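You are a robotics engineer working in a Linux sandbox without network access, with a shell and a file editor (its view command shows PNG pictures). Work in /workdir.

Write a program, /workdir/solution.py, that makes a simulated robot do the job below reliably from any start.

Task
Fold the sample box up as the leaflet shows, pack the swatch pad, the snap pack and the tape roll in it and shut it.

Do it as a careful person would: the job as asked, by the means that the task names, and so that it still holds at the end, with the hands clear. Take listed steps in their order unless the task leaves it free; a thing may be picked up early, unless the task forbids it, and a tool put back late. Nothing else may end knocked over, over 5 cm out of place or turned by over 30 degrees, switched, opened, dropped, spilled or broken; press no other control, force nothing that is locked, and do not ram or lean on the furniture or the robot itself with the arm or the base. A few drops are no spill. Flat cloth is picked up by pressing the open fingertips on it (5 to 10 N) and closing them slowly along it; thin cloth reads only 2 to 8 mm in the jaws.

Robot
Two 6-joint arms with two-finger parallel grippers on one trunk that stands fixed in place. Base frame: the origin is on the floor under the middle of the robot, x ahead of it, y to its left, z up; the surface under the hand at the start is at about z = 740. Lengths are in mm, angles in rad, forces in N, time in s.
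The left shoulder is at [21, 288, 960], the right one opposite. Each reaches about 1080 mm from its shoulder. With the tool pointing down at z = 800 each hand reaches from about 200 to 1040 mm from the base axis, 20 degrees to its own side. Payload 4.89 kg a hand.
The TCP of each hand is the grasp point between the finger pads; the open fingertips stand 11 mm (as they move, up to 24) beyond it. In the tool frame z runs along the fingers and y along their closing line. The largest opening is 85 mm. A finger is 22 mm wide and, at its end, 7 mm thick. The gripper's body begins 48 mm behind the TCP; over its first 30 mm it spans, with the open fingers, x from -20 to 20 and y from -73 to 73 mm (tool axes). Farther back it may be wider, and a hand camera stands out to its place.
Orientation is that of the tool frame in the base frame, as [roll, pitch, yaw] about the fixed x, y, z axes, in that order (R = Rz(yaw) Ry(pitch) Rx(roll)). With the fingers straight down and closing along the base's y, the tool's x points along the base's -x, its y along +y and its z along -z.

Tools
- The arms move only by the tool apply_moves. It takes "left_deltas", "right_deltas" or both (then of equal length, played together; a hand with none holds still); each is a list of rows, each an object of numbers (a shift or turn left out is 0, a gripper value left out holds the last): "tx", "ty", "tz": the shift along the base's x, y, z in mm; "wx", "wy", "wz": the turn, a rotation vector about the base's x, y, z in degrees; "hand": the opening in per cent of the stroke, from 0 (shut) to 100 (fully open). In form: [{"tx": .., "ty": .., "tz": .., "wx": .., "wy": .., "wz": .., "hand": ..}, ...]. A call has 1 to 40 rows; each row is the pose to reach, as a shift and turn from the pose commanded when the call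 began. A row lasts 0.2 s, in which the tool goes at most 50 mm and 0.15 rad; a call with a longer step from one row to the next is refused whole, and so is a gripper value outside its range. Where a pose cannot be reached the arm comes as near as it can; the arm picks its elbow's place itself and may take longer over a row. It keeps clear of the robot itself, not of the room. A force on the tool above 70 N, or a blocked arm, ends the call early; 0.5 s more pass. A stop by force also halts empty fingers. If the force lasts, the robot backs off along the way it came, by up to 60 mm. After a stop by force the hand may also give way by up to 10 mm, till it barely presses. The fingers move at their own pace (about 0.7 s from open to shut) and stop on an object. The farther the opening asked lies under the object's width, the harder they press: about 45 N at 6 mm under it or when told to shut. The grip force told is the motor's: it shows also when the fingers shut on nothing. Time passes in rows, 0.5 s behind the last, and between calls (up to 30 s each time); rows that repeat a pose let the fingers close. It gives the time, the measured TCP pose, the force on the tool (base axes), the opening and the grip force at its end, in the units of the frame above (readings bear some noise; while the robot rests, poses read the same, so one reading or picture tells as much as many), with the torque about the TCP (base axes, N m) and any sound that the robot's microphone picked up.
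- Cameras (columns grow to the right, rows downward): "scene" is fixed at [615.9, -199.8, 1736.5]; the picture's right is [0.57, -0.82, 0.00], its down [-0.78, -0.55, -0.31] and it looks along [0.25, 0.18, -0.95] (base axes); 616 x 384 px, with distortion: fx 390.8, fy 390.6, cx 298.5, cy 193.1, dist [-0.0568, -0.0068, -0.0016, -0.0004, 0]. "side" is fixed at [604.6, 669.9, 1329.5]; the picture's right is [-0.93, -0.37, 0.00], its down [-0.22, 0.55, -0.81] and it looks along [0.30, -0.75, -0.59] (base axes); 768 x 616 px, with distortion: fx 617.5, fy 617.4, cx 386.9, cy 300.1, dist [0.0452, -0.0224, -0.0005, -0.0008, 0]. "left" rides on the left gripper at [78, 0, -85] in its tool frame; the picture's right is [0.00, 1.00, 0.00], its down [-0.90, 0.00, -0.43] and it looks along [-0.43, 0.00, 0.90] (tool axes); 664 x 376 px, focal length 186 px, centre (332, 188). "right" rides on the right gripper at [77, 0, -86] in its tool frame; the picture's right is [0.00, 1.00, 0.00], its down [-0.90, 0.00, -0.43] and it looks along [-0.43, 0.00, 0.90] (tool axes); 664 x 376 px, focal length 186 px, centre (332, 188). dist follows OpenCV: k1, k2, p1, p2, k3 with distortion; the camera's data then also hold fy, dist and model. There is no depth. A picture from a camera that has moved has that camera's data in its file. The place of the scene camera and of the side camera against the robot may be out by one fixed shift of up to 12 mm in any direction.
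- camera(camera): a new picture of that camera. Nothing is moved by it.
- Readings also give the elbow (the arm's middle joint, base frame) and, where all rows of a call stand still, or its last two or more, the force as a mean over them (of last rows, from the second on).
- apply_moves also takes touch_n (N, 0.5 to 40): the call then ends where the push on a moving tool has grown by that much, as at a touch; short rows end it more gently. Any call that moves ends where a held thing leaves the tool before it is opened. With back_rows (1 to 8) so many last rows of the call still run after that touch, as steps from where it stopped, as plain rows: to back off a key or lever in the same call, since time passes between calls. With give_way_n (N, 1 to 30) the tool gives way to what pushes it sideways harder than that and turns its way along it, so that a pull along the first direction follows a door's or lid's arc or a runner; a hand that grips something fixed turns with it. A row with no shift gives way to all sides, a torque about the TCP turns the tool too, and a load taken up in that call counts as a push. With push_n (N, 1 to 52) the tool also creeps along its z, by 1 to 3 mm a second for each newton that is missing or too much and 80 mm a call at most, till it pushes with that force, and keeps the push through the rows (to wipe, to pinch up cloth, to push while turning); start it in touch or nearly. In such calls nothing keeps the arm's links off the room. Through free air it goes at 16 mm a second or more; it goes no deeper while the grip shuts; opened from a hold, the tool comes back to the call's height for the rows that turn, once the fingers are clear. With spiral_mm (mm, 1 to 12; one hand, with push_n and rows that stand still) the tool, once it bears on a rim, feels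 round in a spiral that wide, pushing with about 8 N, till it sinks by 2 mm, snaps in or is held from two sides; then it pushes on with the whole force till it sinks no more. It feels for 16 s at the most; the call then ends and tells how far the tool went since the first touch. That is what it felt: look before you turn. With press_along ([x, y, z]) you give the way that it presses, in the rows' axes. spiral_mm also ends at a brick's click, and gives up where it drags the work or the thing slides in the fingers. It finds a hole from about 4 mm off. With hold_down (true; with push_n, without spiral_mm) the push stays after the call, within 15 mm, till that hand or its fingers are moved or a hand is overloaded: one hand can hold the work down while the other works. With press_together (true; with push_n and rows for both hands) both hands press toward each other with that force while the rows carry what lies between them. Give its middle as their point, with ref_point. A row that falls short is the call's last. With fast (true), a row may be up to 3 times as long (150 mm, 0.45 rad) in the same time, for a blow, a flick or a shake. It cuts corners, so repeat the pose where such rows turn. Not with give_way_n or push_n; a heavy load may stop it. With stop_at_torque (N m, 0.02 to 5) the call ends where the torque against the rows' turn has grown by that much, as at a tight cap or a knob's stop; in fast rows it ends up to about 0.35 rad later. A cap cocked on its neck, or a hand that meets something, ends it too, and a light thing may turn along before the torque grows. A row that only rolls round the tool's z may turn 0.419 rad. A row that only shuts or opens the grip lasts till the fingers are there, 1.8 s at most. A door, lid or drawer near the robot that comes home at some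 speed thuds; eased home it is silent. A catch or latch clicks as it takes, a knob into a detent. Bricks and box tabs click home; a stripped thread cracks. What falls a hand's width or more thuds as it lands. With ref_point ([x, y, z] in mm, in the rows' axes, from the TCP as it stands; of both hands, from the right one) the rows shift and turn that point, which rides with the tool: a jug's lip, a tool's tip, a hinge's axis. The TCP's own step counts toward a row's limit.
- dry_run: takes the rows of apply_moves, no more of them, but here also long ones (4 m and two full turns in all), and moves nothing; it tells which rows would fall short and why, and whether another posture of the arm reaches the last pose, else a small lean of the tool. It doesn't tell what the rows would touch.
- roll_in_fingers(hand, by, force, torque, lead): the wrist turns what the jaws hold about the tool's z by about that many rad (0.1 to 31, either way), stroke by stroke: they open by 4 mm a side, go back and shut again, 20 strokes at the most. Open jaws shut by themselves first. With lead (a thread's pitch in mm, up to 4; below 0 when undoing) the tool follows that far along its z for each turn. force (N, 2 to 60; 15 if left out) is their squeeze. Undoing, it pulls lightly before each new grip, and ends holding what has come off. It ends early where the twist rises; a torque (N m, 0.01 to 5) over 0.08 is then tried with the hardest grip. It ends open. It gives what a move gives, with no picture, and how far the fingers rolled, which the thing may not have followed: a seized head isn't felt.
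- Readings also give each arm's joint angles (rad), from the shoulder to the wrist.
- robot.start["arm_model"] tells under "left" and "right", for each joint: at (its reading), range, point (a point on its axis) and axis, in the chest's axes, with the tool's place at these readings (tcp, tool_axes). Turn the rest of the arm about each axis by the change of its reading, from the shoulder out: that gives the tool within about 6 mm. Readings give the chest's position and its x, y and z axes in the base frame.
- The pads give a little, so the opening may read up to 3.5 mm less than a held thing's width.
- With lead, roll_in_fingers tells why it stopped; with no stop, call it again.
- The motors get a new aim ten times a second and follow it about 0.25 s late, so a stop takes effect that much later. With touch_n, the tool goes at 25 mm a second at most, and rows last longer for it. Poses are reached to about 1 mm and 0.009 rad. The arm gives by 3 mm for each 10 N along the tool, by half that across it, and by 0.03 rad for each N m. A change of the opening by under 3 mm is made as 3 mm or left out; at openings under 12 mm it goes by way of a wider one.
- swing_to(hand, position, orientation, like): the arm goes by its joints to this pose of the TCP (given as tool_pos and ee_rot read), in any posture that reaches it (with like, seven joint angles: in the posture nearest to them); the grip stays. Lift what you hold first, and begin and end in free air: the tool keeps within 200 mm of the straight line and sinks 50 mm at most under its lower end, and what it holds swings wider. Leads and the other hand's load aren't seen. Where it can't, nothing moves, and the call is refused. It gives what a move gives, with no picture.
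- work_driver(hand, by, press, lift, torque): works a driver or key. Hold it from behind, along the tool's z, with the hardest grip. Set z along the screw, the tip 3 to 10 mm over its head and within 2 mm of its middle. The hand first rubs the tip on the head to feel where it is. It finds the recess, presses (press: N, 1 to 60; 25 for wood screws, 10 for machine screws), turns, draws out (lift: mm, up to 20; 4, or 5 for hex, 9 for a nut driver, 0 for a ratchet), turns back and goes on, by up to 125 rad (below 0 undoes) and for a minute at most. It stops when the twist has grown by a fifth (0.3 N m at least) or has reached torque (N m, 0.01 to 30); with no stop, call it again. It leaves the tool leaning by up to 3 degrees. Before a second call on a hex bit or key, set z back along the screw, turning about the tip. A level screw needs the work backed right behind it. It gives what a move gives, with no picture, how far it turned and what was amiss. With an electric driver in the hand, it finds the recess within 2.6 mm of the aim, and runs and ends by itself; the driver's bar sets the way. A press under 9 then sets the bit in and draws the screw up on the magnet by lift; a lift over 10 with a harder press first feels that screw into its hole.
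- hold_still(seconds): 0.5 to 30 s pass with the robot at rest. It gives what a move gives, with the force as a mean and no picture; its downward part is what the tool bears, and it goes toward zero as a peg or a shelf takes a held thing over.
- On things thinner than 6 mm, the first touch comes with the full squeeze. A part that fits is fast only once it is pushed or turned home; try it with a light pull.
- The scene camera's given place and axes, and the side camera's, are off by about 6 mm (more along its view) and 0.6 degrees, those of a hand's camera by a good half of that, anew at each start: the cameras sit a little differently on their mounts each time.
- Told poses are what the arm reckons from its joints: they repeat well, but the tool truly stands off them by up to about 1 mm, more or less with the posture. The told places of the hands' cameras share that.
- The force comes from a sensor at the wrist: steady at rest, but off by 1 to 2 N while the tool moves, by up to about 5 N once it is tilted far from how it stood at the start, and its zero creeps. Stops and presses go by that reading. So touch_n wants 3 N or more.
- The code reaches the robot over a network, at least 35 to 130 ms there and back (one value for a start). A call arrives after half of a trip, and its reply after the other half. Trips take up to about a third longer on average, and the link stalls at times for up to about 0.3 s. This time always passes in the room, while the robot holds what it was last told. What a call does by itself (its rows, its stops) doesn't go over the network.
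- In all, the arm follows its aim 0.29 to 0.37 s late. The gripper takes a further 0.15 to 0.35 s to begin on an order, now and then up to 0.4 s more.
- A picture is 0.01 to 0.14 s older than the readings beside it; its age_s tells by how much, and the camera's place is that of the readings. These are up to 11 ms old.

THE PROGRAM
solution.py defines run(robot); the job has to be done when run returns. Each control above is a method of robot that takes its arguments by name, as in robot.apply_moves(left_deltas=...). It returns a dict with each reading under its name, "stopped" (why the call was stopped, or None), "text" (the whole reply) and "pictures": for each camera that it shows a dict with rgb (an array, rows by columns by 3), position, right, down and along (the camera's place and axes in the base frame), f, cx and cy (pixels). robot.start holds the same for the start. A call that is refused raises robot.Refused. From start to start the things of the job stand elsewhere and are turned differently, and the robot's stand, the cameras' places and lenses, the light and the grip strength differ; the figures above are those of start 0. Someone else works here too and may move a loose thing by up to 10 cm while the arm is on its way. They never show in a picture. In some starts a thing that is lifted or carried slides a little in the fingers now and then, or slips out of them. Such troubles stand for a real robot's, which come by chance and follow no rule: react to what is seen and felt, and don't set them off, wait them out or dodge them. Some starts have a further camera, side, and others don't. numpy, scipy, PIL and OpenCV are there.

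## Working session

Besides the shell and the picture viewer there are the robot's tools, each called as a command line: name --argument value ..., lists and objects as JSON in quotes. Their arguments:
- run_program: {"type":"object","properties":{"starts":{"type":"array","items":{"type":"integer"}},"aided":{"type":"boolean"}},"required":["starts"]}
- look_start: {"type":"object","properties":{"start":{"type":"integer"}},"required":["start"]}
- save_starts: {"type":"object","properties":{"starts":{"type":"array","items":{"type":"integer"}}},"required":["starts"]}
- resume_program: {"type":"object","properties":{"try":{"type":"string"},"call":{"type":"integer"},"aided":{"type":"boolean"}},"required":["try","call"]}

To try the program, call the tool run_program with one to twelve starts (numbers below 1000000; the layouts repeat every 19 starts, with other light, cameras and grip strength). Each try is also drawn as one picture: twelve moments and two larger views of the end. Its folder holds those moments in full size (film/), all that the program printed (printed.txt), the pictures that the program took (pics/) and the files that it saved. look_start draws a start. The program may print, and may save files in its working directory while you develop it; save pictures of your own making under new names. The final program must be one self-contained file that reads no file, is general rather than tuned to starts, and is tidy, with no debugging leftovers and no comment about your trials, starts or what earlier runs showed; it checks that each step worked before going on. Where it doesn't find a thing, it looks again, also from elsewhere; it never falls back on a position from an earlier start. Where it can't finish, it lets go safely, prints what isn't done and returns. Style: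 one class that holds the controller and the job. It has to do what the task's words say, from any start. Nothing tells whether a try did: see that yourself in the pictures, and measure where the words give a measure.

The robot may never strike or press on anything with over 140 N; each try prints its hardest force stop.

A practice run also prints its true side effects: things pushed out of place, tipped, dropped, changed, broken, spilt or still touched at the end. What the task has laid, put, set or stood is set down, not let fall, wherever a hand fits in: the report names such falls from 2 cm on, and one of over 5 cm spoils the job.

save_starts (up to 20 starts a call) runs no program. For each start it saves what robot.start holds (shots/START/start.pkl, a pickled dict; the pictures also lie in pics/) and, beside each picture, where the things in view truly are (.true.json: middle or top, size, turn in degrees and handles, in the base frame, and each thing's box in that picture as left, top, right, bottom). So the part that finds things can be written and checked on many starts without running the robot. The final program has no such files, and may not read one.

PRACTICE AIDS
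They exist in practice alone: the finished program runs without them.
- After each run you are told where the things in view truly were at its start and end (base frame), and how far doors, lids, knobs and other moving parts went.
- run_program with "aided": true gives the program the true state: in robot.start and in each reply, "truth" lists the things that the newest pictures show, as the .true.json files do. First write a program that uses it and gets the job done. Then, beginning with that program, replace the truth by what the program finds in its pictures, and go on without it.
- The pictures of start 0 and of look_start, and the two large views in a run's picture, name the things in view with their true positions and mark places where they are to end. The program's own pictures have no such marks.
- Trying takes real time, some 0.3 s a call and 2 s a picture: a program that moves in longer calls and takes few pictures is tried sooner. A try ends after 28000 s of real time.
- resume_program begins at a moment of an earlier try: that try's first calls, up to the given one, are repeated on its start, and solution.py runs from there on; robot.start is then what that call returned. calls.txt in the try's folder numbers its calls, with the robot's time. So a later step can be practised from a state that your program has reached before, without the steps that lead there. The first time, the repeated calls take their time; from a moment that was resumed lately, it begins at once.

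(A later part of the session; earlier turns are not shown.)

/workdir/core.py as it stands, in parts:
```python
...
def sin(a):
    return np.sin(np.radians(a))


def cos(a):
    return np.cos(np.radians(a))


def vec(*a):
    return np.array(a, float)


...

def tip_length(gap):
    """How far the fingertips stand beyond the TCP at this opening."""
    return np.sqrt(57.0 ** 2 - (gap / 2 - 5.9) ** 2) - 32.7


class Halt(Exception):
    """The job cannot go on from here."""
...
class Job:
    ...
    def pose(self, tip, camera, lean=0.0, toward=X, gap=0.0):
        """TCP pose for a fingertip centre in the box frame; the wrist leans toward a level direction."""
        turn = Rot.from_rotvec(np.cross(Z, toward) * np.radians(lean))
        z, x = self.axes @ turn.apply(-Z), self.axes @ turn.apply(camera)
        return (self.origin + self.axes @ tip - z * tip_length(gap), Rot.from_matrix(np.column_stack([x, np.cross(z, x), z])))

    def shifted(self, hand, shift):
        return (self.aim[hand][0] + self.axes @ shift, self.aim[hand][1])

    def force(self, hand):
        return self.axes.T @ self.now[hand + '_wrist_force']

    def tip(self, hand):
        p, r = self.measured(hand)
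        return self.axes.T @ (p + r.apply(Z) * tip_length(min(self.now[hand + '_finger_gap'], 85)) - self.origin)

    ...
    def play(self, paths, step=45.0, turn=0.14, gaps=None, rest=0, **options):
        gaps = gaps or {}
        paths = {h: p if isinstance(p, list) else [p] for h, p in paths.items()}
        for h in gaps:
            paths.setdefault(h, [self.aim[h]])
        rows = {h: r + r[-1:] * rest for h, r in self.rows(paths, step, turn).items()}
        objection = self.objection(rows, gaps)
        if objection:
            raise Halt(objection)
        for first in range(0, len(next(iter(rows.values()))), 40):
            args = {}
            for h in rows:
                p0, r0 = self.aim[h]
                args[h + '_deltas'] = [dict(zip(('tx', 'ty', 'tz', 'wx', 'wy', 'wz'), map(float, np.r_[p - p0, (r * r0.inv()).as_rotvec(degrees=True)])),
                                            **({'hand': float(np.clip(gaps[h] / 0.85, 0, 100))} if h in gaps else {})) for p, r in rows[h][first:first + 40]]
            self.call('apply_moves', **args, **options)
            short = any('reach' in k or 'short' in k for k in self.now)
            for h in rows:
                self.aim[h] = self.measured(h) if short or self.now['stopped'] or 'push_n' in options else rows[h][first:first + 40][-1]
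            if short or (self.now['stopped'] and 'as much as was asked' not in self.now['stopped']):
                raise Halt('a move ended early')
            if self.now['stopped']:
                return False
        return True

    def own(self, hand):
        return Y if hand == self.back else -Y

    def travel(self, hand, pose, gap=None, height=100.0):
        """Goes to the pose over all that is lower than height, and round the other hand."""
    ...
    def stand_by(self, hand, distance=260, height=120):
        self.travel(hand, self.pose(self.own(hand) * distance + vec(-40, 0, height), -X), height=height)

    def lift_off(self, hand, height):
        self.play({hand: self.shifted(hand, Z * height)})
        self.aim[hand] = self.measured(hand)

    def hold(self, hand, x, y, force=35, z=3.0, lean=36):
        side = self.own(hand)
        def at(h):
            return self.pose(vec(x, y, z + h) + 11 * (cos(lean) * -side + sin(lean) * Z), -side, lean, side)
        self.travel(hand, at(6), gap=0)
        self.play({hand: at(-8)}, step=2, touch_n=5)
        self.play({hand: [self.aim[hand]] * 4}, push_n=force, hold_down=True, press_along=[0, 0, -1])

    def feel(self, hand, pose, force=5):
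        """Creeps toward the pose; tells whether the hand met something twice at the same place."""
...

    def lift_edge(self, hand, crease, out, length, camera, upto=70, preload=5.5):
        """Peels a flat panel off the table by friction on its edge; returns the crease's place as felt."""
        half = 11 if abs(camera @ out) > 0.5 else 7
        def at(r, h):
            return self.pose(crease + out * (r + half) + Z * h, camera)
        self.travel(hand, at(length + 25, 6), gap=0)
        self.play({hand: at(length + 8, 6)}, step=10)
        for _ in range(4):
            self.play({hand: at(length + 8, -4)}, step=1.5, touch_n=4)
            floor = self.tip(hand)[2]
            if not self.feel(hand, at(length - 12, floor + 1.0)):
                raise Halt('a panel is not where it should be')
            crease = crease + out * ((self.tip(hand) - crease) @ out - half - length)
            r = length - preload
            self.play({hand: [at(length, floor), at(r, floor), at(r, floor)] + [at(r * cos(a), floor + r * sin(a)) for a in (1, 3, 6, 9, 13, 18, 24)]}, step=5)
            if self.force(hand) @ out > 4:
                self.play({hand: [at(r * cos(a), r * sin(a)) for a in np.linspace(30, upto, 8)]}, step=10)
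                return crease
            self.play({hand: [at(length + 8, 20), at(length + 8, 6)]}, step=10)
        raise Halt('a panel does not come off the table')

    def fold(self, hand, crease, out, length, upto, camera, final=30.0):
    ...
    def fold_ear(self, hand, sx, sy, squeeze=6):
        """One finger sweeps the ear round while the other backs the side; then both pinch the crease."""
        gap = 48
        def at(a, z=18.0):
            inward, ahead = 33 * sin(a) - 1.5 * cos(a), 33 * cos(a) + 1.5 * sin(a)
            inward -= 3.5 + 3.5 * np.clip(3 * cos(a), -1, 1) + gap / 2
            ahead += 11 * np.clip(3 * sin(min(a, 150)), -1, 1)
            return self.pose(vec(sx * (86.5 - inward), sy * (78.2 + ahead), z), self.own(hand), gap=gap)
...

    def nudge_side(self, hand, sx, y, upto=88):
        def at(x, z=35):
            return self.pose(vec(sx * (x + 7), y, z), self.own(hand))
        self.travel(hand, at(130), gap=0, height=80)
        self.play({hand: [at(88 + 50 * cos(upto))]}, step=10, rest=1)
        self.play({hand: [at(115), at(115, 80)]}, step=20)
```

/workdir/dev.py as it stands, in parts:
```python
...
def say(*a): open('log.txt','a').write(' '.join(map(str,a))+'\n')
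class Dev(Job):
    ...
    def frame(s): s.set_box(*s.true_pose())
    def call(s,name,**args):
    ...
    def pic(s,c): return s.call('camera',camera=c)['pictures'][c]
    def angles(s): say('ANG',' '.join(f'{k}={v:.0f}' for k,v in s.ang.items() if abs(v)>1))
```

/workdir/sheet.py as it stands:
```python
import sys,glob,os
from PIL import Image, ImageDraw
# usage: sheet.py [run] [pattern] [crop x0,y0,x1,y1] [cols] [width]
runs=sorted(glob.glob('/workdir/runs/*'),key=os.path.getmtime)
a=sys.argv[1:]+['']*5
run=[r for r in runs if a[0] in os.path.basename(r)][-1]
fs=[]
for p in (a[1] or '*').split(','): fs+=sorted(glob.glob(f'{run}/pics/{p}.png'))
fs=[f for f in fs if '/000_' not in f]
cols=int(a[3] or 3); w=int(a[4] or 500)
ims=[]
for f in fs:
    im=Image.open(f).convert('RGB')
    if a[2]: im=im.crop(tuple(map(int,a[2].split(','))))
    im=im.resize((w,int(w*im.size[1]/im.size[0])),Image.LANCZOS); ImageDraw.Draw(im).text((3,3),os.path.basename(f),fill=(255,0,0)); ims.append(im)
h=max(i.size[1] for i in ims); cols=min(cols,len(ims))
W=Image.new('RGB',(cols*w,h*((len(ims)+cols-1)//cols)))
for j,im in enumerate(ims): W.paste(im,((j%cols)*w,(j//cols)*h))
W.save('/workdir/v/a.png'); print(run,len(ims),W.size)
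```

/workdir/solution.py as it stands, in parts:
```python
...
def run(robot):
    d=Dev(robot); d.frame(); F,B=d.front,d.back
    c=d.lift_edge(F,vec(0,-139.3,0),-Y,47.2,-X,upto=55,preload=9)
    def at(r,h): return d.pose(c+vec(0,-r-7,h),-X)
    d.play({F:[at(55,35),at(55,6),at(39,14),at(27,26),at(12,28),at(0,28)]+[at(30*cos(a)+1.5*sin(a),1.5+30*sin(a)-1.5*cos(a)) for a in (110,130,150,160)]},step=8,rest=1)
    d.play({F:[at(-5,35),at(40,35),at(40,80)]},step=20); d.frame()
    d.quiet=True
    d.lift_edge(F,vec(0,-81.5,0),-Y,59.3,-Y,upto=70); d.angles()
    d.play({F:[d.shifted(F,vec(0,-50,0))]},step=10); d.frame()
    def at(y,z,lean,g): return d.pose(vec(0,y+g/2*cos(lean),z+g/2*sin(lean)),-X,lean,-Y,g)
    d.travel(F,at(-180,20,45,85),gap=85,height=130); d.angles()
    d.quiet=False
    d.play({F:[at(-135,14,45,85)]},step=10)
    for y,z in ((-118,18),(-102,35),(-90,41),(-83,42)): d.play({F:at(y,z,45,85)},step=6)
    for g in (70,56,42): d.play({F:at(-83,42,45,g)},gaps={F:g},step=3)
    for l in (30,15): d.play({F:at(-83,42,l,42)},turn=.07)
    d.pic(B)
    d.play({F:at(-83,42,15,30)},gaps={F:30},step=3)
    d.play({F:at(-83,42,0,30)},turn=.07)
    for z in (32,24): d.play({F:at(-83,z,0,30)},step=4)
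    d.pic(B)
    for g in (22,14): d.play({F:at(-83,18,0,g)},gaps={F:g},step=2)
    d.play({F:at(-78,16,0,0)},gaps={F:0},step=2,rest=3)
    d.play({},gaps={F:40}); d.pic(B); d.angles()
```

```bash
cd /workdir && ./L | sed 's/ l\[[^]]*\]F\[[^]]*\]//'
```

```text
/workdir/runs/023_start5
1 R[-84 -52 100]F[0 0 0]g30 Lfe=93 Rbe=-8 Lbe=-9 Rs=75 Ls=75 Rfe=91
2 R[0 -219 100]F[0 0 0]
3 R[0 -218 6]F[0 0 0]
4 R[0 -202 6]F[0 0 0]
5 R[0 -201 0]F[0 0 2] STOP touch
6 R[0 -194 0]F[-1 -2 0] STOP touch
7 R[0 -194 1]F[1 -3 0] STOP touch
8 R[1 -187 16]F[0 -16 2] box(0,2,0.0) IW=9 WT=9
9 R[0 -174 36]F[-2 -16 12] box(1,2,0.0) IW=37 WT=11
10 R[0 -119 14]F[0 -3 3] box(1,2,0.1) IW=146 WT=9
11 R[0 -186 79]F[0 0 0] box(1,2,-0.0) IW=75 WT=1
ANG Lfe=93 Rbe=-8 Lbe=-9 Rs=75 Ls=75 Rfe=91 FW=72 WT=2 IW=76
ANG Lfe=93 Rbe=-8 Lbe=-9 Rs=75 Ls=75 Rfe=91 FW=33 WT=2 IW=75
25 R[0 -105 44]F[0 -1 0]g85
26 R[0 -88 48]F[0 -1 0]g85
27 R[0 -72 64]F[-1 -3 -2]g85 FW=60
28 R[0 -60 70]F[-1 -4 -2]g85 FW=78
29 R[0 -53 72]F[0 -4 0]g85 FW=87
30 R[0 -59 67]F[0 -3 1]g71 IW=71
31 R[0 -63 62]F[0 -3 1]g57 IW=69 WT=-0
32 R[0 -68 57]F[0 -2 1]g42
33 R[0 -66 55]F[-2 -4 7]g42 WT=2 IW=74 FW=92 Rfe=97 Lfe=98
34 R[1 -61 55]F[-4 1 17]g45 IW=81 Rs=77 Ls=77
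35 cameleft
36 R[1 -67 54]F[-2 4 18]g31 WT=0 IW=90
37 R[1 -65 56]F[-4 2 28]g32 WT=4 Rs=79 Ls=79
38 R[1 -66 50]F[-7 -1 40]g32 IW=102 Lfe=96 Ls=82 Rs=81
39 R[2 -68 37]F[-2 -2 6]g30 WT=13 IW=117 Rfe=91 Lfe=91 Rs=84 Ls=84 STOP stopped in row 2 (right hand): the held thing left the tool; the commanded pose is now the measured one
    for z in (32,24): d.play({F:at(-83,z,0,30)},step=4)
                      ~~~~~~^^^^^^^^^^^^^^^^^^^^^^^^^^^
  File "/workdir/core.py", line 180, in play
    raise Halt('a move ended early')
core.Halt: a move ended early
```

```bash
cd /workdir
python3 - <<'E'
s=open('core.py').read()
s=s.replace("def at(a, z=18.0):","def at(a, z=12.0):")
s=s.replace("if short or (self.now['stopped'] and 'as much as was asked' not in self.now['stopped']):","if short or (self.now['stopped'] and not any(k in self.now['stopped'] for k in ('as much as was asked', 'left the tool'))):")
open('core.py','w').write(s)
s=open('solution.py').read()
s=s.replace("    c=d.lift_edge(F,vec(0,-139.3","""    d.quiet=True
    d.stand_by(F)
    for sx in (-1,1):
        d.hold(B,-sx*45,0)
        d.fold(F,vec(sx*86.5,-8,0),X*sx,50,177,-Y,final=36)
        d.stand_by(F)
        d.lift_off(B,70); d.frame()
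    d.angles()
    d.hold(B,0,55,force=35)
    for sx in (1,-1):
        d.fold_ear(F,sx,-1,10); d.frame()
    d.angles()
    c=d.lift_edge(F,vec(0,-139.3""").replace("    d.quiet=False\n","").replace("    for l in (30,15)","    d.quiet=False; d.angles()\n    for l in (30,15)")
open('solution.py','w').write(s)
E
```

```text
(no output)
```

run_program --starts '[5]' --aided true

```text
start 5: the program ran to its end; ended at 221 s after 109 calls; force stops 0; side effects: trim box is still touched; trim box inner is still touched; picture: runs/024_start5/film.png
truly, at the start (base frame, mm): sample box middle [711.0, -153.0, 741.0], turned 1.0 degrees; swatch pad middle [892.0, 331.0, 749.0], turned 13.0 degrees; sample box inside top [710.0, -151.0, 743.0], turned 1.0 degrees; snap pack middle [946.0, -335.0, 749.0], turned -39.0 degrees; tape roll middle [912.0, -209.0, 750.0], turned 45.0 degrees; sample box inner wall middle [713.0, -317.0, 741.0], turned to -0.0 degrees (shut 90.0, open 0.0); sample box left front ear middle [600.0, -262.0, 741.0], turned to -0.0 degrees (shut 90.0, open 0.0); sample box wall top middle [712.0, -289.0, 741.0], turned to -0.0 degrees (shut 90.0, open 0.0); sample box front wall middle [712.0, -260.0, 741.0], turned to -0.0 degrees (shut 90.0, open 0.0); sample box lid flap middle [706.0, 154.0, 741.0], turned to 0.0 degrees (shut 90.0, open 0.0); sample box lid middle [707.0, 57.0, 741.0], turned to 0.0 degrees (shut 90.0, open 0.0); sample box left lid wing middle [606.0, 58.0, 741.0], turned to 0.0 degrees (shut 90.0, open 0.0); sample box left side middle [598.0, -154.0, 741.0], turned to 0.0 degrees (shut 90.0, open 0.0); sample box right front ear middle [824.0, -258.0, 741.0], turned to -0.0 degrees (shut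 90.0, open 0.0); sample box right lid wing middle [809.0, 61.0, 741.0], turned to 0.0 degrees (shut 90.0, open 0.0); sample box back wall middle [709.0, -45.0, 741.0], turned to -0.0 degrees (shut 90.0, open 0.0)
truly, at the end (base frame, mm): sample box middle [715.0, -152.0, 741.0], turned 0.0 degrees; swatch pad middle [892.0, 331.0, 749.0], turned 13.0 degrees; sample box inside top [715.0, -150.0, 743.0], turned 0.0 degrees; snap pack middle [946.0, -335.0, 749.0], turned -39.0 degrees; tape roll middle [912.0, -209.0, 750.0], turned 45.0 degrees; sample box inner wall middle [715.0, -219.0, 775.0], turned to 113.4 degrees (shut 90.0, open 0.0); sample box wall top middle [715.0, -232.0, 795.0], turned to 40.5 degrees (shut 90.0, open 0.0); sample box front wall middle [716.0, -234.0, 767.0], turned to 89.0 degrees (shut 90.0, open 0.0); sample box back wall middle [714.0, -45.0, 742.0], turned to 0.0 degrees (shut 90.0, open 0.0); sample box right front ear middle [774.0, -230.0, 768.0], turned to 89.5 degrees (shut 90.0, open 0.0); sample box left front ear middle [657.0, -231.0, 768.0], turned to 89.5 degrees (shut 90.0, open 0.0); sample box right back ear middle [810.0, -46.0, 767.0], turned to -15.2 degrees (shut 90.0, open 0.0); sample box right side middle [803.0, -152.0, 767.0], turned to 87.4 degrees (shut 90.0, open 0.0); sample box left side middle [627.0, -153.0, 767.0], turned to 87.4 degrees (shut 90.0, open 0.0); sample box left back ear middle [613.0, -50.0, 766.0], turned to -29.4 degrees (shut 90.0, open 0.0); sample box lid middle [714.0, 57.0, 742.0], turned to -0.0 degrees (shut 90.0, open 0.0)
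truly, parts that move: sample box inner wall turns from 90 (shut) to 0 (open) degrees: -0 at the start, -0 to 145.8 on the way, 113.4 at the end; sample box left front ear turns from 90 (shut) to 0 (open) degrees: -0 at the start, -45.4 to 172 on the way, 89.5 at the end; sample box wall top turns from 90 (shut) to 0 (open) degrees: -0 at the start, -0 to 57.2 on the way, 40.5 at the end; sample box front wall turns from 90 (shut) to 0 (open) degrees: -0 at the start, -0 to 91.9 on the way, 89 at the end; sample box lid flap turns from 90 (shut) to 0 (open) degrees: 0 at the start, 0 to 0 on the way, 0 at the end; sample box lid turns from 90 (shut) to 0 (open) degrees: 0 at the start, 0 to 0 on the way, -0 at the end; sample box left lid wing turns from 90 (shut) to 0 (open) degrees: 0 at the start, 0 to 0 on the way, 0 at the end; sample box left side turns from 90 (shut) to 0 (open) degrees: 0 at the start, 0 to 152.3 on the way, 87.4 at the end
```

```bash
cd /workdir && ./L | sed 's/ l\[[^]]*\]F\[[^]]*\]//'
```

```text
/workdir/runs/024_start5
ANG Lfe=-28 Rfe=-15 Ls=80 Rs=77 Rbe=-15 Lbe=-29
ANG Lfe=93 Rfe=92 Ls=80 Rs=76 Rbe=-15 Lbe=-29
ANG IW=75 WT=2 FW=72 Lfe=93 Rfe=92 Ls=80 Rs=76 Rbe=-15 Lbe=-30
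ANG IW=75 WT=2 FW=34 Lfe=93 Rfe=92 Ls=80 Rs=76 Rbe=-15 Lbe=-30
ANG IW=74 FW=88 Lfe=93 Rfe=92 Ls=80 Rs=77 Rbe=-15 Lbe=-29
97 R[0 -65 53]F[1 -3 1]g42 IW=84
98 R[0 -63 53]F[-3 -2 8]g43 IW=86 WT=3 FW=92 Lfe=100 Rfe=98
99 cameleft
100 R[0 -69 52]F[-2 1 11]g32 WT=1 IW=96 FW=88 Rfe=92 Lfe=93 Rs=79
101 R[0 -66 52]F[-3 -1 20]g31 WT=4 IW=99 FW=91 Rfe=96 Lfe=95 Rs=81
102 R[1 -67 39]F[-1 -3 2]g31 WT=11 IW=114 Rfe=91 Lfe=91 Rs=83 Ls=83 STOP stopped in row 3 (right hand): the held thing left the tool; the commanded pose is now the measured one
103 R[2 -67 32]F[-1 0 17]g31 WT=16 IW=117
104 cameleft
105 R[2 -71 24]F[1 1 12]g24 WT=33 FW=90 Rs=86 Ls=86
106 R[2 -76 20]F[4 2 3]g16 WT=45 IW=123
107 R[2 -79 18]F[3 1 3]g9 WT=57 Rs=88 Ls=88
108 R[2 -78 19]F[-1 2 0]g40 IW=113 WT=40
109 cameleft
ANG IW=113 WT=40 FW=89 Lfe=90 Rfe=90 Ls=87 Rs=87 Rbe=-15 Lbe=-29
```

```bash
cd /workdir && cp solution.py seq1.py && cat > solution.py <<'E'
import sys; sys.path.insert(0,'/workdir')
from dev import *
def run(robot):
    d=Dev(robot); d.frame(); F,B=d.front,d.back
    d.play({},gaps={F:7.5},rest=3); say(d.now[F+'_grip_force'])
    for i in range(7):
        d.play({F:d.shifted(F,-2.5*Z)},step=1.5)
    d.play({},gaps={F:40}); d.lift_off(F,80); d.pic(B); d.angles()
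E
```

```text
(no output)
```

resume_program --try "024_start5" --call 106 --aided true

```text
start 5: the program ran to its end; ended at 230 s after 11 calls; force stops 0; side effects: trim box is still touched; picture: runs/025_start5/film.png
truly, at the start (base frame, mm): sample box middle [711.0, -153.0, 741.0], turned 1.0 degrees; swatch pad middle [892.0, 331.0, 749.0], turned 13.0 degrees; sample box inside top [710.0, -151.0, 743.0], turned 1.0 degrees; snap pack middle [946.0, -335.0, 749.0], turned -39.0 degrees; tape roll middle [912.0, -209.0, 750.0], turned 45.0 degrees; sample box inner wall middle [713.0, -317.0, 741.0], turned to -0.0 degrees (shut 90.0, open 0.0); sample box left front ear middle [600.0, -262.0, 741.0], turned to -0.0 degrees (shut 90.0, open 0.0); sample box wall top middle [712.0, -289.0, 741.0], turned to -0.0 degrees (shut 90.0, open 0.0); sample box front wall middle [712.0, -260.0, 741.0], turned to -0.0 degrees (shut 90.0, open 0.0); sample box lid flap middle [706.0, 154.0, 741.0], turned to 0.0 degrees (shut 90.0, open 0.0); sample box lid middle [707.0, 57.0, 741.0], turned to 0.0 degrees (shut 90.0, open 0.0); sample box left lid wing middle [606.0, 58.0, 741.0], turned to 0.0 degrees (shut 90.0, open 0.0); sample box left side middle [598.0, -154.0, 741.0], turned to 0.0 degrees (shut 90.0, open 0.0); sample box right front ear middle [824.0, -258.0, 741.0], turned to -0.0 degrees (shut 90.0, open 0.0); sample box right lid wing middle [809.0, 61.0, 741.0], turned to 0.0 degrees (shut 90.0, open 0.0); sample box back wall middle [709.0, -45.0, 741.0], turned to -0.0 degrees (shut 90.0, open 0.0)
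truly, at the end (base frame, mm): sample box middle [715.0, -152.0, 741.0], turned 0.0 degrees; swatch pad middle [892.0, 331.0, 749.0], turned 13.0 degrees; sample box inside top [715.0, -150.0, 743.0], turned 0.0 degrees; snap pack middle [946.0, -335.0, 749.0], turned -39.0 degrees; tape roll middle [912.0, -209.0, 750.0], turned 45.0 degrees; sample box inner wall middle [716.0, -243.0, 797.0], turned to 75.6 degrees (shut 90.0, open 0.0); sample box back wall middle [714.0, -45.0, 742.0], turned to 0.1 degrees (shut 90.0, open 0.0); sample box wall top middle [716.0, -266.0, 785.0], turned to 31.9 degrees (shut 90.0, open 0.0); sample box front wall middle [716.0, -250.0, 762.0], turned to 51.3 degrees (shut 90.0, open 0.0); sample box left front ear middle [654.0, -232.0, 772.0], turned to 87.7 degrees (shut 90.0, open 0.0); sample box right front ear middle [779.0, -231.0, 773.0], turned to 87.2 degrees (shut 90.0, open 0.0); sample box right back ear middle [814.0, -46.0, 765.0], turned to -15.2 degrees (shut 90.0, open 0.0); sample box left side middle [624.0, -153.0, 767.0], turned to 80.4 degrees (shut 90.0, open 0.0); sample box right side middle [807.0, -151.0, 767.0], turned to 77.2 degrees (shut 90.0, open 0.0); sample box left back ear middle [610.0, -49.0, 764.0], turned to -29.3 degrees (shut 90.0, open 0.0); sample box lid middle [714.0, 57.0, 742.0], turned to -0.1 degrees (shut 90.0, open 0.0)
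truly, parts that move: sample box inner wall turns from 90 (shut) to 0 (open) degrees: -0 at the start, -0 to 145.8 on the way, 75.6 at the end; sample box left front ear turns from 90 (shut) to 0 (open) degrees: -0 at the start, -45.4 to 172 on the way, 87.7 at the end; sample box wall top turns from 90 (shut) to 0 (open) degrees: -0 at the start, -0 to 60.1 on the way, 31.9 at the end; sample box front wall turns from 90 (shut) to 0 (open) degrees: -0 at the start, -0 to 91.9 on the way, 51.3 at the end; sample box lid flap turns from 90 (shut) to 0 (open) degrees: 0 at the start, 0 to 0 on the way, 0 at the end; sample box lid turns from 90 (shut) to 0 (open) degrees: 0 at the start, -0.1 to 0 on the way, -0.1 at the end; sample box left lid wing turns from 90 (shut) to 0 (open) degrees: 0 at the start, 0 to 0 on the way, 0 at the end; sample box left side turns from 90 (shut) to 0 (open) degrees: 0 at the start, 0 to 152.3 on the way, 80.4 at the end
```

```bash
cd /workdir && ./L | sed 's/ l\[[^]]*\]F\[[^]]*\]//'; python3 sheet.py "" "*left" "130,0,530,200" 3 800
```

```text
/workdir/runs/025_start5
1 R[1 -77 19]F[3 -3 3]g10 WT=55 IW=122 FW=90 Rfe=90 Lfe=90 Rbe=-15 Rs=88 Ls=88 Lbe=-29
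10.1
2 R[1 -78 19]F[1 -6 8]g10
3 R[1 -78 18]F[0 -6 10]g10 WT=58
4 R[1 -78 14]F[0 -6 9]g9 IW=120
5 R[1 -78 12]F[0 -6 8]g9 WT=60
6 R[1 -78 9]F[1 -5 8]g9
7 R[0 -78 7]F[1 -5 8]g9
8 R[0 -78 3]F[-1 -7 8]g9
9 R[0 -77 5]F[-1 2 0]g40 IW=112 WT=46
10 R[-1 -76 82]F[0 0 0]g40 IW=76 WT=32 FW=51 Lfe=88 Rfe=87 Ls=80 Rs=77
11 cameleft
ANG WT=32 IW=76 FW=51 Rfe=87 Lfe=88 Rbe=-15 Rs=77 Ls=80 Lbe=-29
/workdir/runs/025_start5 1 (800, 400)
```

```bash
cd /workdir && cat > solution.py <<'E'
import sys; sys.path.insert(0,'/workdir')
from dev import *
def run(robot):
    d=Dev(robot); d.frame(); F,B=d.front,d.back
    def at(y,z,lean,g): return d.pose(vec(0,y+g/2*cos(lean),z+g/2*sin(lean)),-X,lean,-Y,g)
    d.play({F:at(-83,20,0,20)},gaps={F:20},step=2)
    d.play({F:[at(-83,47,0,20),at(-83,47,65,20)]},step=6,turn=.1)
    for z in (44,41,38,35,32,29): d.play({F:at(-83,z,65,20)},step=2)
    d.play({F:[at(-83,44,65,20),at(-83,42,40,20),at(-83,38,20,20)]},step=6,turn=.1)
    d.play({F:[at(-83,30,0,20),at(-83,18,0,20)]},step=6,turn=.1)
    d.play({F:at(-83,18,0,13)},gaps={F:13},step=2)
    d.play({F:at(-78,16,0,0)},gaps={F:7.5},step=2,rest=3)
    d.play({F:at(-78,8,0,0)},step=2)
    d.play({},gaps={F:24}); d.pic(B); d.angles()
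E
```

```text
(no output)
```

resume_program --try "024_start5" --call 107 --aided true

```text
start 5: the program ran to its end; ended at 246 s after 15 calls; force stops 0; side effects: trim box is still touched; trim box inner is still touched; picture: runs/026_start5/film.png
truly, at the start (base frame, mm): sample box middle [711.0, -153.0, 741.0], turned 1.0 degrees; swatch pad middle [892.0, 331.0, 749.0], turned 13.0 degrees; sample box inside top [710.0, -151.0, 743.0], turned 1.0 degrees; snap pack middle [946.0, -335.0, 749.0], turned -39.0 degrees; tape roll middle [912.0, -209.0, 750.0], turned 45.0 degrees; sample box inner wall middle [713.0, -317.0, 741.0], turned to -0.0 degrees (shut 90.0, open 0.0); sample box left front ear middle [600.0, -262.0, 741.0], turned to -0.0 degrees (shut 90.0, open 0.0); sample box wall top middle [712.0, -289.0, 741.0], turned to -0.0 degrees (shut 90.0, open 0.0); sample box front wall middle [712.0, -260.0, 741.0], turned to -0.0 degrees (shut 90.0, open 0.0); sample box lid flap middle [706.0, 154.0, 741.0], turned to 0.0 degrees (shut 90.0, open 0.0); sample box lid middle [707.0, 57.0, 741.0], turned to 0.0 degrees (shut 90.0, open 0.0); sample box left lid wing middle [606.0, 58.0, 741.0], turned to 0.0 degrees (shut 90.0, open 0.0); sample box left side middle [598.0, -154.0, 741.0], turned to 0.0 degrees (shut 90.0, open 0.0); sample box right front ear middle [824.0, -258.0, 741.0], turned to -0.0 degrees (shut 90.0, open 0.0); sample box right lid wing middle [809.0, 61.0, 741.0], turned to 0.0 degrees (shut 90.0, open 0.0); sample box back wall middle [709.0, -45.0, 741.0], turned to -0.0 degrees (shut 90.0, open 0.0)
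truly, at the end (base frame, mm): sample box middle [715.0, -153.0, 741.0], turned 0.0 degrees; swatch pad middle [892.0, 331.0, 749.0], turned 13.0 degrees; sample box inside top [715.0, -152.0, 743.0], turned 0.0 degrees; snap pack middle [946.0, -335.0, 749.0], turned -39.0 degrees; tape roll middle [912.0, -209.0, 750.0], turned 45.0 degrees; sample box inner wall middle [715.0, -224.0, 773.0], turned to 118.1 degrees (shut 90.0, open 0.0); sample box front wall middle [715.0, -235.0, 767.0], turned to 89.9 degrees (shut 90.0, open 0.0); sample box wall top middle [715.0, -232.0, 795.0], turned to 48.4 degrees (shut 90.0, open 0.0); sample box back wall middle [714.0, -46.0, 742.0], turned to 0.0 degrees (shut 90.0, open 0.0); sample box right front ear middle [773.0, -231.0, 768.0], turned to 89.6 degrees (shut 90.0, open 0.0); sample box left front ear middle [657.0, -232.0, 768.0], turned to 89.6 degrees (shut 90.0, open 0.0); sample box right back ear middle [809.0, -47.0, 767.0], turned to -15.2 degrees (shut 90.0, open 0.0); sample box right side middle [802.0, -153.0, 767.0], turned to 87.6 degrees (shut 90.0, open 0.0); sample box left side middle [627.0, -154.0, 767.0], turned to 87.6 degrees (shut 90.0, open 0.0); sample box left back ear middle [613.0, -51.0, 766.0], turned to -29.3 degrees (shut 90.0, open 0.0); sample box lid middle [714.0, 56.0, 742.0], turned to -0.0 degrees (shut 90.0, open 0.0)
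truly, parts that move: sample box inner wall turns from 90 (shut) to 0 (open) degrees: -0 at the start, -0 to 122.8 on the way, 118.1 at the end; sample box left front ear turns from 90 (shut) to 0 (open) degrees: -0 at the start, -0 to 92.9 on the way, 89.6 at the end; sample box wall top turns from 90 (shut) to 0 (open) degrees: -0 at the start, -0 to 59.7 on the way, 48.4 at the end; sample box front wall turns from 90 (shut) to 0 (open) degrees: -0 at the start, -0 to 90.8 on the way, 89.9 at the end; sample box lid flap turns from 90 (shut) to 0 (open) degrees: 0 at the start, 0 to 0 on the way, 0 at the end; sample box lid turns from 90 (shut) to 0 (open) degrees: 0 at the start, 0 to 0 on the way, -0 at the end; sample box left lid wing turns from 90 (shut) to 0 (open) degrees: 0 at the start, 0 to 0 on the way, 0 at the end; sample box left side turns from 90 (shut) to 0 (open) degrees: 0 at the start, 0 to 87.8 on the way, 87.6 at the end
```

```bash
cd /workdir && ./L | sed 's/ l\[[^]]*\]F\[[^]]*\]//'
```

```text
/workdir/runs/026_start5
1 R[-2 -73 17]F[1 1 -1]g20 IW=118 WT=43 FW=90 Lfe=90 Rfe=90 Rbe=-15 Rs=88 Ls=88 Lbe=-29
2 R[-1 -79 54]F[0 -3 0]g20 WT=26 FW=87 IW=74 Rs=80 Ls=80
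3 R[-2 -79 51]F[-1 -3 1]g20
4 R[-1 -79 49]F[-1 -3 3]g20
5 R[-1 -79 48]F[-2 -1 11]g22
6 R[-1 -79 48]F[-4 -2 17]g23 WT=28
7 R[-1 -79 46]F[-5 -2 24]g24 WT=30
8 R[-1 -79 46]F[-7 0 29]g25 IW=78
9 R[0 -74 49]F[-2 -2 20]g20 WT=26 IW=86 FW=91 Rfe=93 Lfe=93
10 R[2 -68 36]F[0 11 36]g36 WT=31 IW=106 FW=89 Rfe=89 Lfe=89 Rs=84 Ls=84
11 R[2 -67 29]F[4 22 22]g40 WT=37 IW=110
12 R[-1 -79 16]F[-2 -1 1]g9 IW=121 FW=90 WT=58 Rs=88 Ls=88 STOP stopped in row 5 (right hand): the held thing left the tool; the commanded pose is now the measured one
13 R[0 -79 14]F[-7 -4 14]g9
14 R[0 -79 14]F[1 2 0]g25 IW=118 WT=48
15 cameleft
ANG IW=118 WT=48 FW=90 Lfe=90 Rfe=90 Rbe=-15 Rs=88 Ls=88 Lbe=-29
```

```bash
cd /workdir
python3 - <<'E'
s=open('core.py').read()
a=s.index("    def lift_edge"); b=s.index("    def nudge_side")
s=s[:a]+'''    def peel(self, hand, crease, out, length, camera, path):
        """Lifts a flat panel by friction on its edge along (reach, height) points; returns the crease as felt."""
        half = 11 if abs(camera @ out) > 0.5 else 7
        def at(r, h):
            return self.pose(crease + out * (r + half) + Z * h, camera)
        self.travel(hand, at(length + 35, 6), gap=0)
        self.play({hand: at(length + 8, 6)}, step=10)
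        for _ in range(4):
            self.play({hand: at(length + 8, -4)}, step=1.5, touch_n=4)
            floor = self.tip(hand)[2]
            if not self.feel(hand, at(length - 12, floor + 1.0)):
                raise Halt('a panel is not where it should be')
            crease = crease + out * ((self.tip(hand) - crease) @ out - half - length)
            reach, height = np.array(path).T
            self.play({hand: [at(length, floor)] + [at(np.interp(h, height, reach), floor + h) for h in (0, 0, 1, 2.5, 4.5, 7, 10, 14, 18)]}, step=5)
            if self.force(hand) @ out > 3:
                self.play({hand: [at(r, h) for r, h in path if h > 20]}, step=6)
                return crease
            self.play({hand: [at(length + 8, 20), at(length + 8, 6)]}, step=10)
        raise Halt('a panel does not come off the table')

    def sweep(self, hand, crease, out, length, upto, camera, radius=36.0):
        """Gets under a peeled panel and pushes it over."""
        def at(r, h):
            return self.pose(crease + out * (r + 7) + Z * h, camera)
        self.play({hand: [at(length + 8, self.tip(hand)[2]), at(length + 8, 6)]}, step=20)
        path = [at(length * cos(a), min(length * sin(a) - 12, radius)) for a in (35, 45, 55, 65, 75, 90)]
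        path += [at(radius * cos(min(a, 160)) + 1.5 * sin(a), 1.5 + radius * sin(a) - 1.5 * cos(a)) for a in np.linspace(90, upto, 8)[1:]]
        self.play({hand: path}, step=6, rest=1)
        self.play({hand: [at(-5, 40), at(length, 40), at(length, 90)]}, step=20)

    def fold_side(self, sx):
        self.hold(self.back, -sx * 45, 0)
        crease = self.peel(self.front, vec(sx * 86.5, -8, 0), sx * X, 50, -Y, arc(44.5, 70))
        self.sweep(self.front, crease, sx * X, 50, 188, -Y)
        self.stand_by(self.front)
        self.lift_off(self.back, 70)

    def fold_ear(self, hand, sx, sy, squeeze=10):
        """One finger sweeps the ear round while the other backs the side; then both pinch the crease."""
        gap = 48
        def at(a):
            inward, ahead = 33 * sin(a) - 1.5 * cos(a), 33 * cos(a) + 1.5 * sin(a)
            inward -= 3.5 + 3.5 * np.clip(3 * cos(a), -1, 1) + gap / 2
            ahead += 11 * np.clip(3 * sin(a), -1, 1)
            return self.pose(vec(sx * (86.5 - inward), sy * (78.2 + ahead), 10), self.own(hand), gap=gap)
        def astride(z):
            return self.pose(vec(sx * 83, sy * 52, z), self.own(hand))
        self.travel(hand, at(-65), gap=gap)
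        self.play({hand: [at(a) for a in np.linspace(-65, 125, 18)] + [astride(20)]}, step=10)
        self.play({}, gaps={hand: squeeze}, rest=3)
        self.play({}, gaps={hand: 17})
        self.play({hand: astride(90)}, step=15)

    def raise_front(self):
        hand = self.front
        crease = self.peel(hand, vec(0, -134, 0), -Y, 52.5, -X, [(48, 0), (47, 14), (44, 27), (38, 38), (30, 47), (17, 52)])
        self.sweep(hand, crease, -Y, 52.5, 135, -X, radius=28)
        self.peel(hand, vec(0, -81.5, 0), -Y, 52.6, -Y, arc(47, 72))
        self.play({hand: self.shifted(hand, -50 * Y)}, step=10)

'''+s[b:]
s=s.replace('''def tip_length(gap):''','''def arc(radius, upto):
    return [(radius * cos(a), radius * sin(a)) for a in np.linspace(0, upto, 12)]


def tip_length(gap):''')
open('core.py','w').write(s)
E
cat > solution.py <<'E'
import sys; sys.path.insert(0,'/workdir')
from dev import *
def run(robot):
    d=Dev(robot); d.frame(); F,B=d.front,d.back
    d.quiet=True
    d.stand_by(F)
    for sx in (-1,1): d.fold_side(sx); d.frame()
    d.angles()
    d.hold(B,0,55,force=35)
    for sx in (1,-1): d.fold_ear(F,sx,-1); d.frame()
    d.angles()
    d.raise_front(); d.frame(); d.angles()
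    def at(y,z,lean,g): return d.pose(vec(0,y+g/2*cos(lean),z+g/2*sin(lean)),-X,lean,-Y,g)
    d.travel(F,at(-180,20,50,85),gap=85,height=130)
    d.play({F:[at(-135,13,50,85)]},step=10)
    d.quiet=False
    d.play({F:[at(y,z,50,85) for y,z in ((-116,17),(-101,32),(-90,37),(-83,38))]},step=6)
    for g in (70,55,40): d.play({F:at(-83,38,50,g)},gaps={F:g},step=3)
    for l in (30,15): d.play({F:at(-83,38,l,40)},turn=.07)
    d.play({F:at(-83,38,15,32)},gaps={F:32},step=3)
    d.play({F:at(-83,38,0,32)},turn=.07)
    for z in (28,18): d.play({F:at(-83,z,0,32)},step=4)
    for g in (22,14): d.play({F:at(-83,14,0,g)},gaps={F:g},step=2)
    d.play({F:at(-78,12,0,0)},gaps={F:6},step=2,rest=3)
    d.play({},gaps={F:40}); d.pic(B); d.angles()
E
```

```text
(no output)
```

run_program --starts '[5]' --aided true

```text
start 5: the program crashed; ended at 163 s after 75 calls; force stops 0; side effects: trim box is still touched; picture: runs/027_start5/film.png
truly, at the start (base frame, mm): sample box middle [711.0, -153.0, 741.0], turned 1.0 degrees; swatch pad middle [892.0, 331.0, 749.0], turned 13.0 degrees; sample box inside top [710.0, -151.0, 743.0], turned 1.0 degrees; snap pack middle [946.0, -335.0, 749.0], turned -39.0 degrees; tape roll middle [912.0, -209.0, 750.0], turned 45.0 degrees; sample box inner wall middle [713.0, -317.0, 741.0], turned to -0.0 degrees (shut 90.0, open 0.0); sample box left front ear middle [600.0, -262.0, 741.0], turned to -0.0 degrees (shut 90.0, open 0.0); sample box wall top middle [712.0, -289.0, 741.0], turned to -0.0 degrees (shut 90.0, open 0.0); sample box front wall middle [712.0, -260.0, 741.0], turned to -0.0 degrees (shut 90.0, open 0.0); sample box lid flap middle [706.0, 154.0, 741.0], turned to 0.0 degrees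 (shut 90.0, open 0.0); sample box lid middle [707.0, 57.0, 741.0], turned to 0.0 degrees (shut 90.0, open 0.0); sample box left lid wing middle [606.0, 58.0, 741.0], turned to 0.0 degrees (shut 90.0, open 0.0); sample box left side middle [598.0, -154.0, 741.0], turned to 0.0 degrees (shut 90.0, open 0.0); sample box right front ear middle [824.0, -258.0, 741.0], turned to -0.0 degrees (shut 90.0, open 0.0); sample box right lid wing middle [809.0, 61.0, 741.0], turned to 0.0 degrees (shut 90.0, open 0.0); sample box back wall middle [709.0, -45.0, 741.0], turned to -0.0 degrees (shut 90.0, open 0.0)
truly, at the end (base frame, mm): sample box middle [716.0, -152.0, 741.0], turned 1.0 degrees; swatch pad middle [892.0, 331.0, 749.0], turned 13.0 degrees; sample box inside top [716.0, -150.0, 743.0], turned 1.0 degrees; snap pack middle [946.0, -335.0, 749.0], turned -39.0 degrees; tape roll middle [918.0, -198.0, 750.0], turned 55.0 degrees; sample box wall top middle [717.0, -288.0, 742.0], turned to 5.3 degrees (shut 90.0, open 0.0); sample box front wall middle [717.0, -259.0, 741.0], turned to -0.0 degrees (shut 90.0, open 0.0); sample box inner wall middle [718.0, -316.0, 744.0], turned to -1.6 degrees (shut 90.0, open 0.0); sample box back wall middle [714.0, -45.0, 742.0], turned to 0.2 degrees (shut 90.0, open 0.0); sample box right front ear middle [778.0, -227.0, 771.0], turned to 94.9 degrees (shut 90.0, open 0.0); sample box left front ear middle [625.0, -260.0, 766.0], turned to -5.0 degrees (shut 90.0, open 0.0); sample box left side middle [626.0, -153.0, 767.0], turned to 82.5 degrees (shut 90.0, open 0.0); sample box right side middle [806.0, -151.0, 767.0], turned to 81.6 degrees (shut 90.0, open 0.0); sample box right back ear middle [820.0, -49.0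, 764.0], turned to -33.8 degrees (shut 90.0, open 0.0); sample box left back ear middle [608.0, -52.0, 765.0], turned to -36.5 degrees (shut 90.0, open 0.0); sample box lid middle [713.0, 57.0, 742.0], turned to -0.2 degrees (shut 90.0, open 0.0)
truly, parts that move: sample box inner wall turns from 90 (shut) to 0 (open) degrees: -0 at the start, -2.3 to 6.8 on the way, -1.6 at the end; sample box left front ear turns from 90 (shut) to 0 (open) degrees: -0 at the start, -77.5 to -0 on the way, -5 at the end; sample box wall top turns from 90 (shut) to 0 (open) degrees: -0 at the start, -0 to 7.2 on the way, 5.3 at the end; sample box front wall turns from 90 (shut) to 0 (open) degrees: -0 at the start, -0 to 3.8 on the way, -0 at the end; sample box lid flap turns from 90 (shut) to 0 (open) degrees: 0 at the start, 0 to 0 on the way, 0 at the end; sample box lid turns from 90 (shut) to 0 (open) degrees: 0 at the start, -0.2 to 0 on the way, -0.2 at the end; sample box left lid wing turns from 90 (shut) to 0 (open) degrees: 0 at the start, 0 to 0 on the way, 0 at the end; sample box left side turns from 90 (shut) to 0 (open) degrees: 0 at the start, 0 to 161.1 on the way, 82.5 at the end
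Traceback (most recent call last):
  File "solution.py", line 12, in run
    d.raise_front(); d.frame(); d.angles()
    ~~~~~~~~~~~~~^^
  File "/workdir/core.py", line 297, in raise_front
    self.peel(hand, vec(0, -81.5, 0), -Y, 52.6, -Y, arc(47, 72))
    ~~~~~~~~~^^^^^^^^^^^^^^^^^^^^^^^^^^^^^^^^^^^^^^^^^^^^^^^^^^^
  File "/workdir/core.py", line 250, in peel
    raise Halt('a panel is not where it should be')
core.Halt: a panel is not where it should be
```

```bash
cd /workdir && ./L | sed 's/ l\[[^]]*\]F\[[^]]*\]//'
```

```text
/workdir/runs/027_start5
ANG Lfe=-37 Rfe=-34 Ls=82 Rs=82 Rbe=-35 Lbe=-37
ANG IW=1 Lfe=-5 Rfe=95 Ls=82 Rs=82 Rbe=-34 Lbe=-36
    self.peel(hand, vec(0, -81.5, 0), -Y, 52.6, -Y, arc(47, 72))
    ~~~~~~~~~^^^^^^^^^^^^^^^^^^^^^^^^^^^^^^^^^^^^^^^^^^^^^^^^^^^
  File "/workdir/core.py", line 250, in peel
    raise Halt('a panel is not where it should be')
core.Halt: a panel is not where it should be
```

```bash
cd /workdir && cat > FL <<'E'
#!/bin/bash
# FL from to [run]
r=$(ls -dt /workdir/runs/*${3}* | head -1); sed 's/ [lr]\[[^]]*\]F\[[^]]*\]//' $r/full.txt | sed -n "$1,$2p" | cut -c1-170
E
chmod +x FL; ./FL 14 17; ./FL 33 75
```

```text
14 R[-110 -8 45]F[-9 0 10] box(3,-0,-0.1) Ls=66
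15 R[-151 -8 6]F[0 0 1] box(3,-0,-0.1) Ls=30
16 R[-57 -8 12]F[-4 -1 30] box(3,-0,-0.2) Ls=161 Lfe=-78 Lbe=-78 clear=6
17 R[-143 -8 90]F[0 0 0] box(3,-0,-0.2) Ls=82 Lfe=-37 Lbe=-37 clear=10
33 R[111 -8 47]F[8 0 9] Rs=67
34 R[151 -9 5]F[0 0 0] Rs=31
35 R[62 -8 15]F[-1 -1 32] Rs=155 Rfe=-53 Rbe=-53 clear=4
36 R[143 -8 89]F[0 0 0] Rs=82 Rfe=-35 Rbe=-35 clear=10
37 R[142 -8 119]F[0 0 0]
38 R[-41 -261 119]F[0 0 1]
39 L[-46 -9 60]F[-1 1 0]
40 L[-44 -9 105]F[-1 2 0]
41 L[0 46 105]F[-2 1 0]
42 L[1 46 16]F[-1 1 0]
43 L[1 46 10]F[-2 1 1] STOP touch
44 L[1 46 9]F[-10 5 33]
45 R[147 -80 103]F[0 0 0]g48
46 R[146 -80 10]F[0 0 0]g48
47 R[81 -52 21]F[0 0 0]g48 Rfe=140
48 R[84 -52 19]F[6 1 0]g8 Rfe=172 Rs=91
49 R[83 -52 19]F[0 0 0]g17 Rfe=163 Rs=86
50 R[82 -52 88]F[0 0 0]g17 Rfe=95 Rs=82
51 R[81 -51 99]F[0 0 0]g17
52 R[-149 -80 102]F[0 0 0]g49
53 R[-149 -80 9]F[0 0 0]g49
54 R[-85 -52 22]F[-2 -2 0]g49 box(2,1,0.4) Ls=136 Lfe=-5
55 R[-84 -52 19]F[-3 1 1]g10 box(2,1,0.4) Ls=122
56 R[-84 -52 19]F[-3 -1 0]g18 box(2,1,0.4) Ls=128
57 R[-84 -52 89]F[0 0 0]g18 box(2,1,0.4) Ls=82
58 R[-86 -52 99]F[0 0 0]g18
59 R[-1 -228 100]F[0 0 0]
60 R[-1 -228 5]F[0 0 0]
61 R[-1 -201 6]F[0 0 0]
62 R[0 -201 0]F[0 0 1] STOP touch
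63 R[-1 -194 0]F[0 -1 0] STOP touch
64 R[-1 -194 0]F[1 -3 0] STOP touch
65 R[0 -190 18]F[0 -9 1] IW=7 WT=7 FW=4
66 R[1 -158 52]F[0 0 -1] IW=-1 FW=-0
67 R[0 -201 6]F[0 0 0]
68 R[0 -122 22]F[0 0 0]
69 R[0 -193 90]F[0 0 0]
70 R[0 -194 100]F[0 0 0]
71 R[1 -180 100]F[0 0 0]
72 R[0 -181 6]F[0 0 0] WT=5
73 R[0 -154 6]F[0 0 0]
74 R[0 -153 3]F[0 0 1] WT=3 STOP touch
75 R[0 -134 4]F[1 0 0] WT=5
```

```bash
cd /workdir && cp solution.py seq2.py && cat > solution.py <<'E'
import sys; sys.path.insert(0,'/workdir')
from dev import *
def run(robot):
    d=Dev(robot); d.frame(); F,B=d.front,d.back
    def at(r, h): return d.pose(vec(-86.5-3-(r + 7),-8,h), -Y)
    def ang(a): return at(36*cos(a)+1.5*sin(a),1.5+36*sin(a)-1.5*cos(a))
    d.quiet=True
    d.play({F:[at(50 * cos(a), min(50 * sin(a) - 12, 36)) for a in (35, 45, 55, 65, 75, 90)]},step=10)
    for wait in (0,0,0,5,25,0):
        d.play({F:[ang(a) for a in (90,110,130,146)]},step=8)
        if wait: d.call('hold_still',seconds=wait)
        m=d.ang['Ls']; f=d.force(F)
        d.play({F:[ang(a) for a in (130,110,90,70,45)]},step=6)
        say(wait,m,f,d.ang['Ls'],d.ang['Lfe'])
    for wait in (0,):
        for k in range(8): d.play({F:[ang(a) for a in (90,110,130,146,130,110,90)]},step=15)
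        d.play({F:[ang(a) for a in (70,45)]},step=6)
        say('cycles',d.ang['Ls'])
E
```

```text
(no output)
```

resume_program --try "027_start5" --call 15 --aided true

```text
start 5: the program ran to its end; ended at 120 s after 24 calls; force stops 0; side effects: trim box is still touched; picture: runs/028_start5/film.png
truly, at the start (base frame, mm): sample box middle [711.0, -153.0, 741.0], turned 1.0 degrees; swatch pad middle [892.0, 331.0, 749.0], turned 13.0 degrees; sample box inside top [710.0, -151.0, 743.0], turned 1.0 degrees; snap pack middle [946.0, -335.0, 749.0], turned -39.0 degrees; tape roll middle [912.0, -209.0, 750.0], turned 45.0 degrees; sample box inner wall middle [713.0, -317.0, 741.0], turned to -0.0 degrees (shut 90.0, open 0.0); sample box left front ear middle [600.0, -262.0, 741.0], turned to -0.0 degrees (shut 90.0, open 0.0); sample box wall top middle [712.0, -289.0, 741.0], turned to -0.0 degrees (shut 90.0, open 0.0); sample box front wall middle [712.0, -260.0, 741.0], turned to -0.0 degrees (shut 90.0, open 0.0); sample box lid flap middle [706.0, 154.0, 741.0], turned to 0.0 degrees (shut 90.0, open 0.0); sample box lid middle [707.0, 57.0, 741.0], turned to 0.0 degrees (shut 90.0, open 0.0); sample box left lid wing middle [606.0, 58.0, 741.0], turned to 0.0 degrees (shut 90.0, open 0.0); sample box left side middle [598.0, -154.0, 741.0], turned to 0.0 degrees (shut 90.0, open 0.0); sample box right front ear middle [824.0, -258.0, 741.0], turned to -0.0 degrees (shut 90.0, open 0.0); sample box right lid wing middle [809.0, 61.0, 741.0], turned to 0.0 degrees (shut 90.0, open 0.0); sample box back wall middle [709.0, -45.0, 741.0], turned to -0.0 degrees (shut 90.0, open 0.0)
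truly, at the end (base frame, mm): sample box middle [714.0, -153.0, 741.0], turned 1.0 degrees; swatch pad middle [892.0, 331.0, 749.0], turned 13.0 degrees; sample box inside top [714.0, -151.0, 743.0], turned 1.0 degrees; snap pack middle [946.0, -335.0, 749.0], turned -39.0 degrees; tape roll middle [912.0, -209.0, 750.0], turned 45.0 degrees; sample box left side middle [624.0, -154.0, 767.0], turned to 82.0 degrees (shut 90.0, open 0.0); sample box right side middle [826.0, -152.0, 742.0], turned to 0.0 degrees (shut 90.0, open 0.0); sample box left front ear middle [625.0, -261.0, 767.0], turned to -1.4 degrees (shut 90.0, open 0.0); sample box back wall middle [713.0, -46.0, 741.0], turned to 0.0 degrees (shut 90.0, open 0.0); sample box left back ear middle [622.0, -47.0, 767.0], turned to -1.4 degrees (shut 90.0, open 0.0); sample box front wall middle [715.0, -260.0, 742.0], turned to 0.0 degrees (shut 90.0, open 0.0); sample box right back ear middle [825.0, -45.0, 742.0], turned to 0.0 degrees (shut 90.0, open 0.0); sample box right front ear middle [828.0, -259.0, 742.0], turned to 0.0 degrees (shut 90.0, open 0.0); sample box wall top middle [716.0, -289.0, 742.0], turned to -0.0 degrees (shut 90.0, open 0.0); sample box inner wall middle [716.0, -317.0, 742.0], turned to -0.0 degrees (shut 90.0, open 0.0); sample box lid middle [712.0, 56.0, 742.0], turned to -0.0 degrees (shut 90.0, open 0.0)
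truly, parts that move: sample box inner wall turns from 90 (shut) to 0 (open) degrees: -0 at the start, -0 to -0 on the way, -0 at the end; sample box left front ear turns from 90 (shut) to 0 (open) degrees: -0 at the start, -6.4 to -0 on the way, -1.4 at the end; sample box wall top turns from 90 (shut) to 0 (open) degrees: -0 at the start, -0 to -0 on the way, -0 at the end; sample box front wall turns from 90 (shut) to 0 (open) degrees: -0 at the start, -0 to -0 on the way, 0 at the end; sample box lid flap turns from 90 (shut) to 0 (open) degrees: 0 at the start, 0 to 0 on the way, 0 at the end; sample box lid turns from 90 (shut) to 0 (open) degrees: 0 at the start, 0 to 0 on the way, -0 at the end; sample box left lid wing turns from 90 (shut) to 0 (open) degrees: 0 at the start, 0 to 0 on the way, 0 at the end; sample box left side turns from 90 (shut) to 0 (open) degrees: 0 at the start, 0 to 137.7 on the way, 82 at the end
```

```bash
cd /workdir && ./L
```

```text
/workdir/runs/028_start5
0 136.7 [-6.1 -0.2  5.7] 69.6 -1.1
0 137.0 [-4.1  0.4  6.4] 73.3 -1.0
0 136.9 [-3.6  0.1  7. ] 75.6 -1.0
5 137.1 [-2.9  0.5  6.1] 80.8 -1.0
25 137.7 [-3.4  0.2  5.3] 82.0 -0.9
0 136.9 [-3.9 -0.1  6.4] 82.0 -1.0
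cycles 82.0
```

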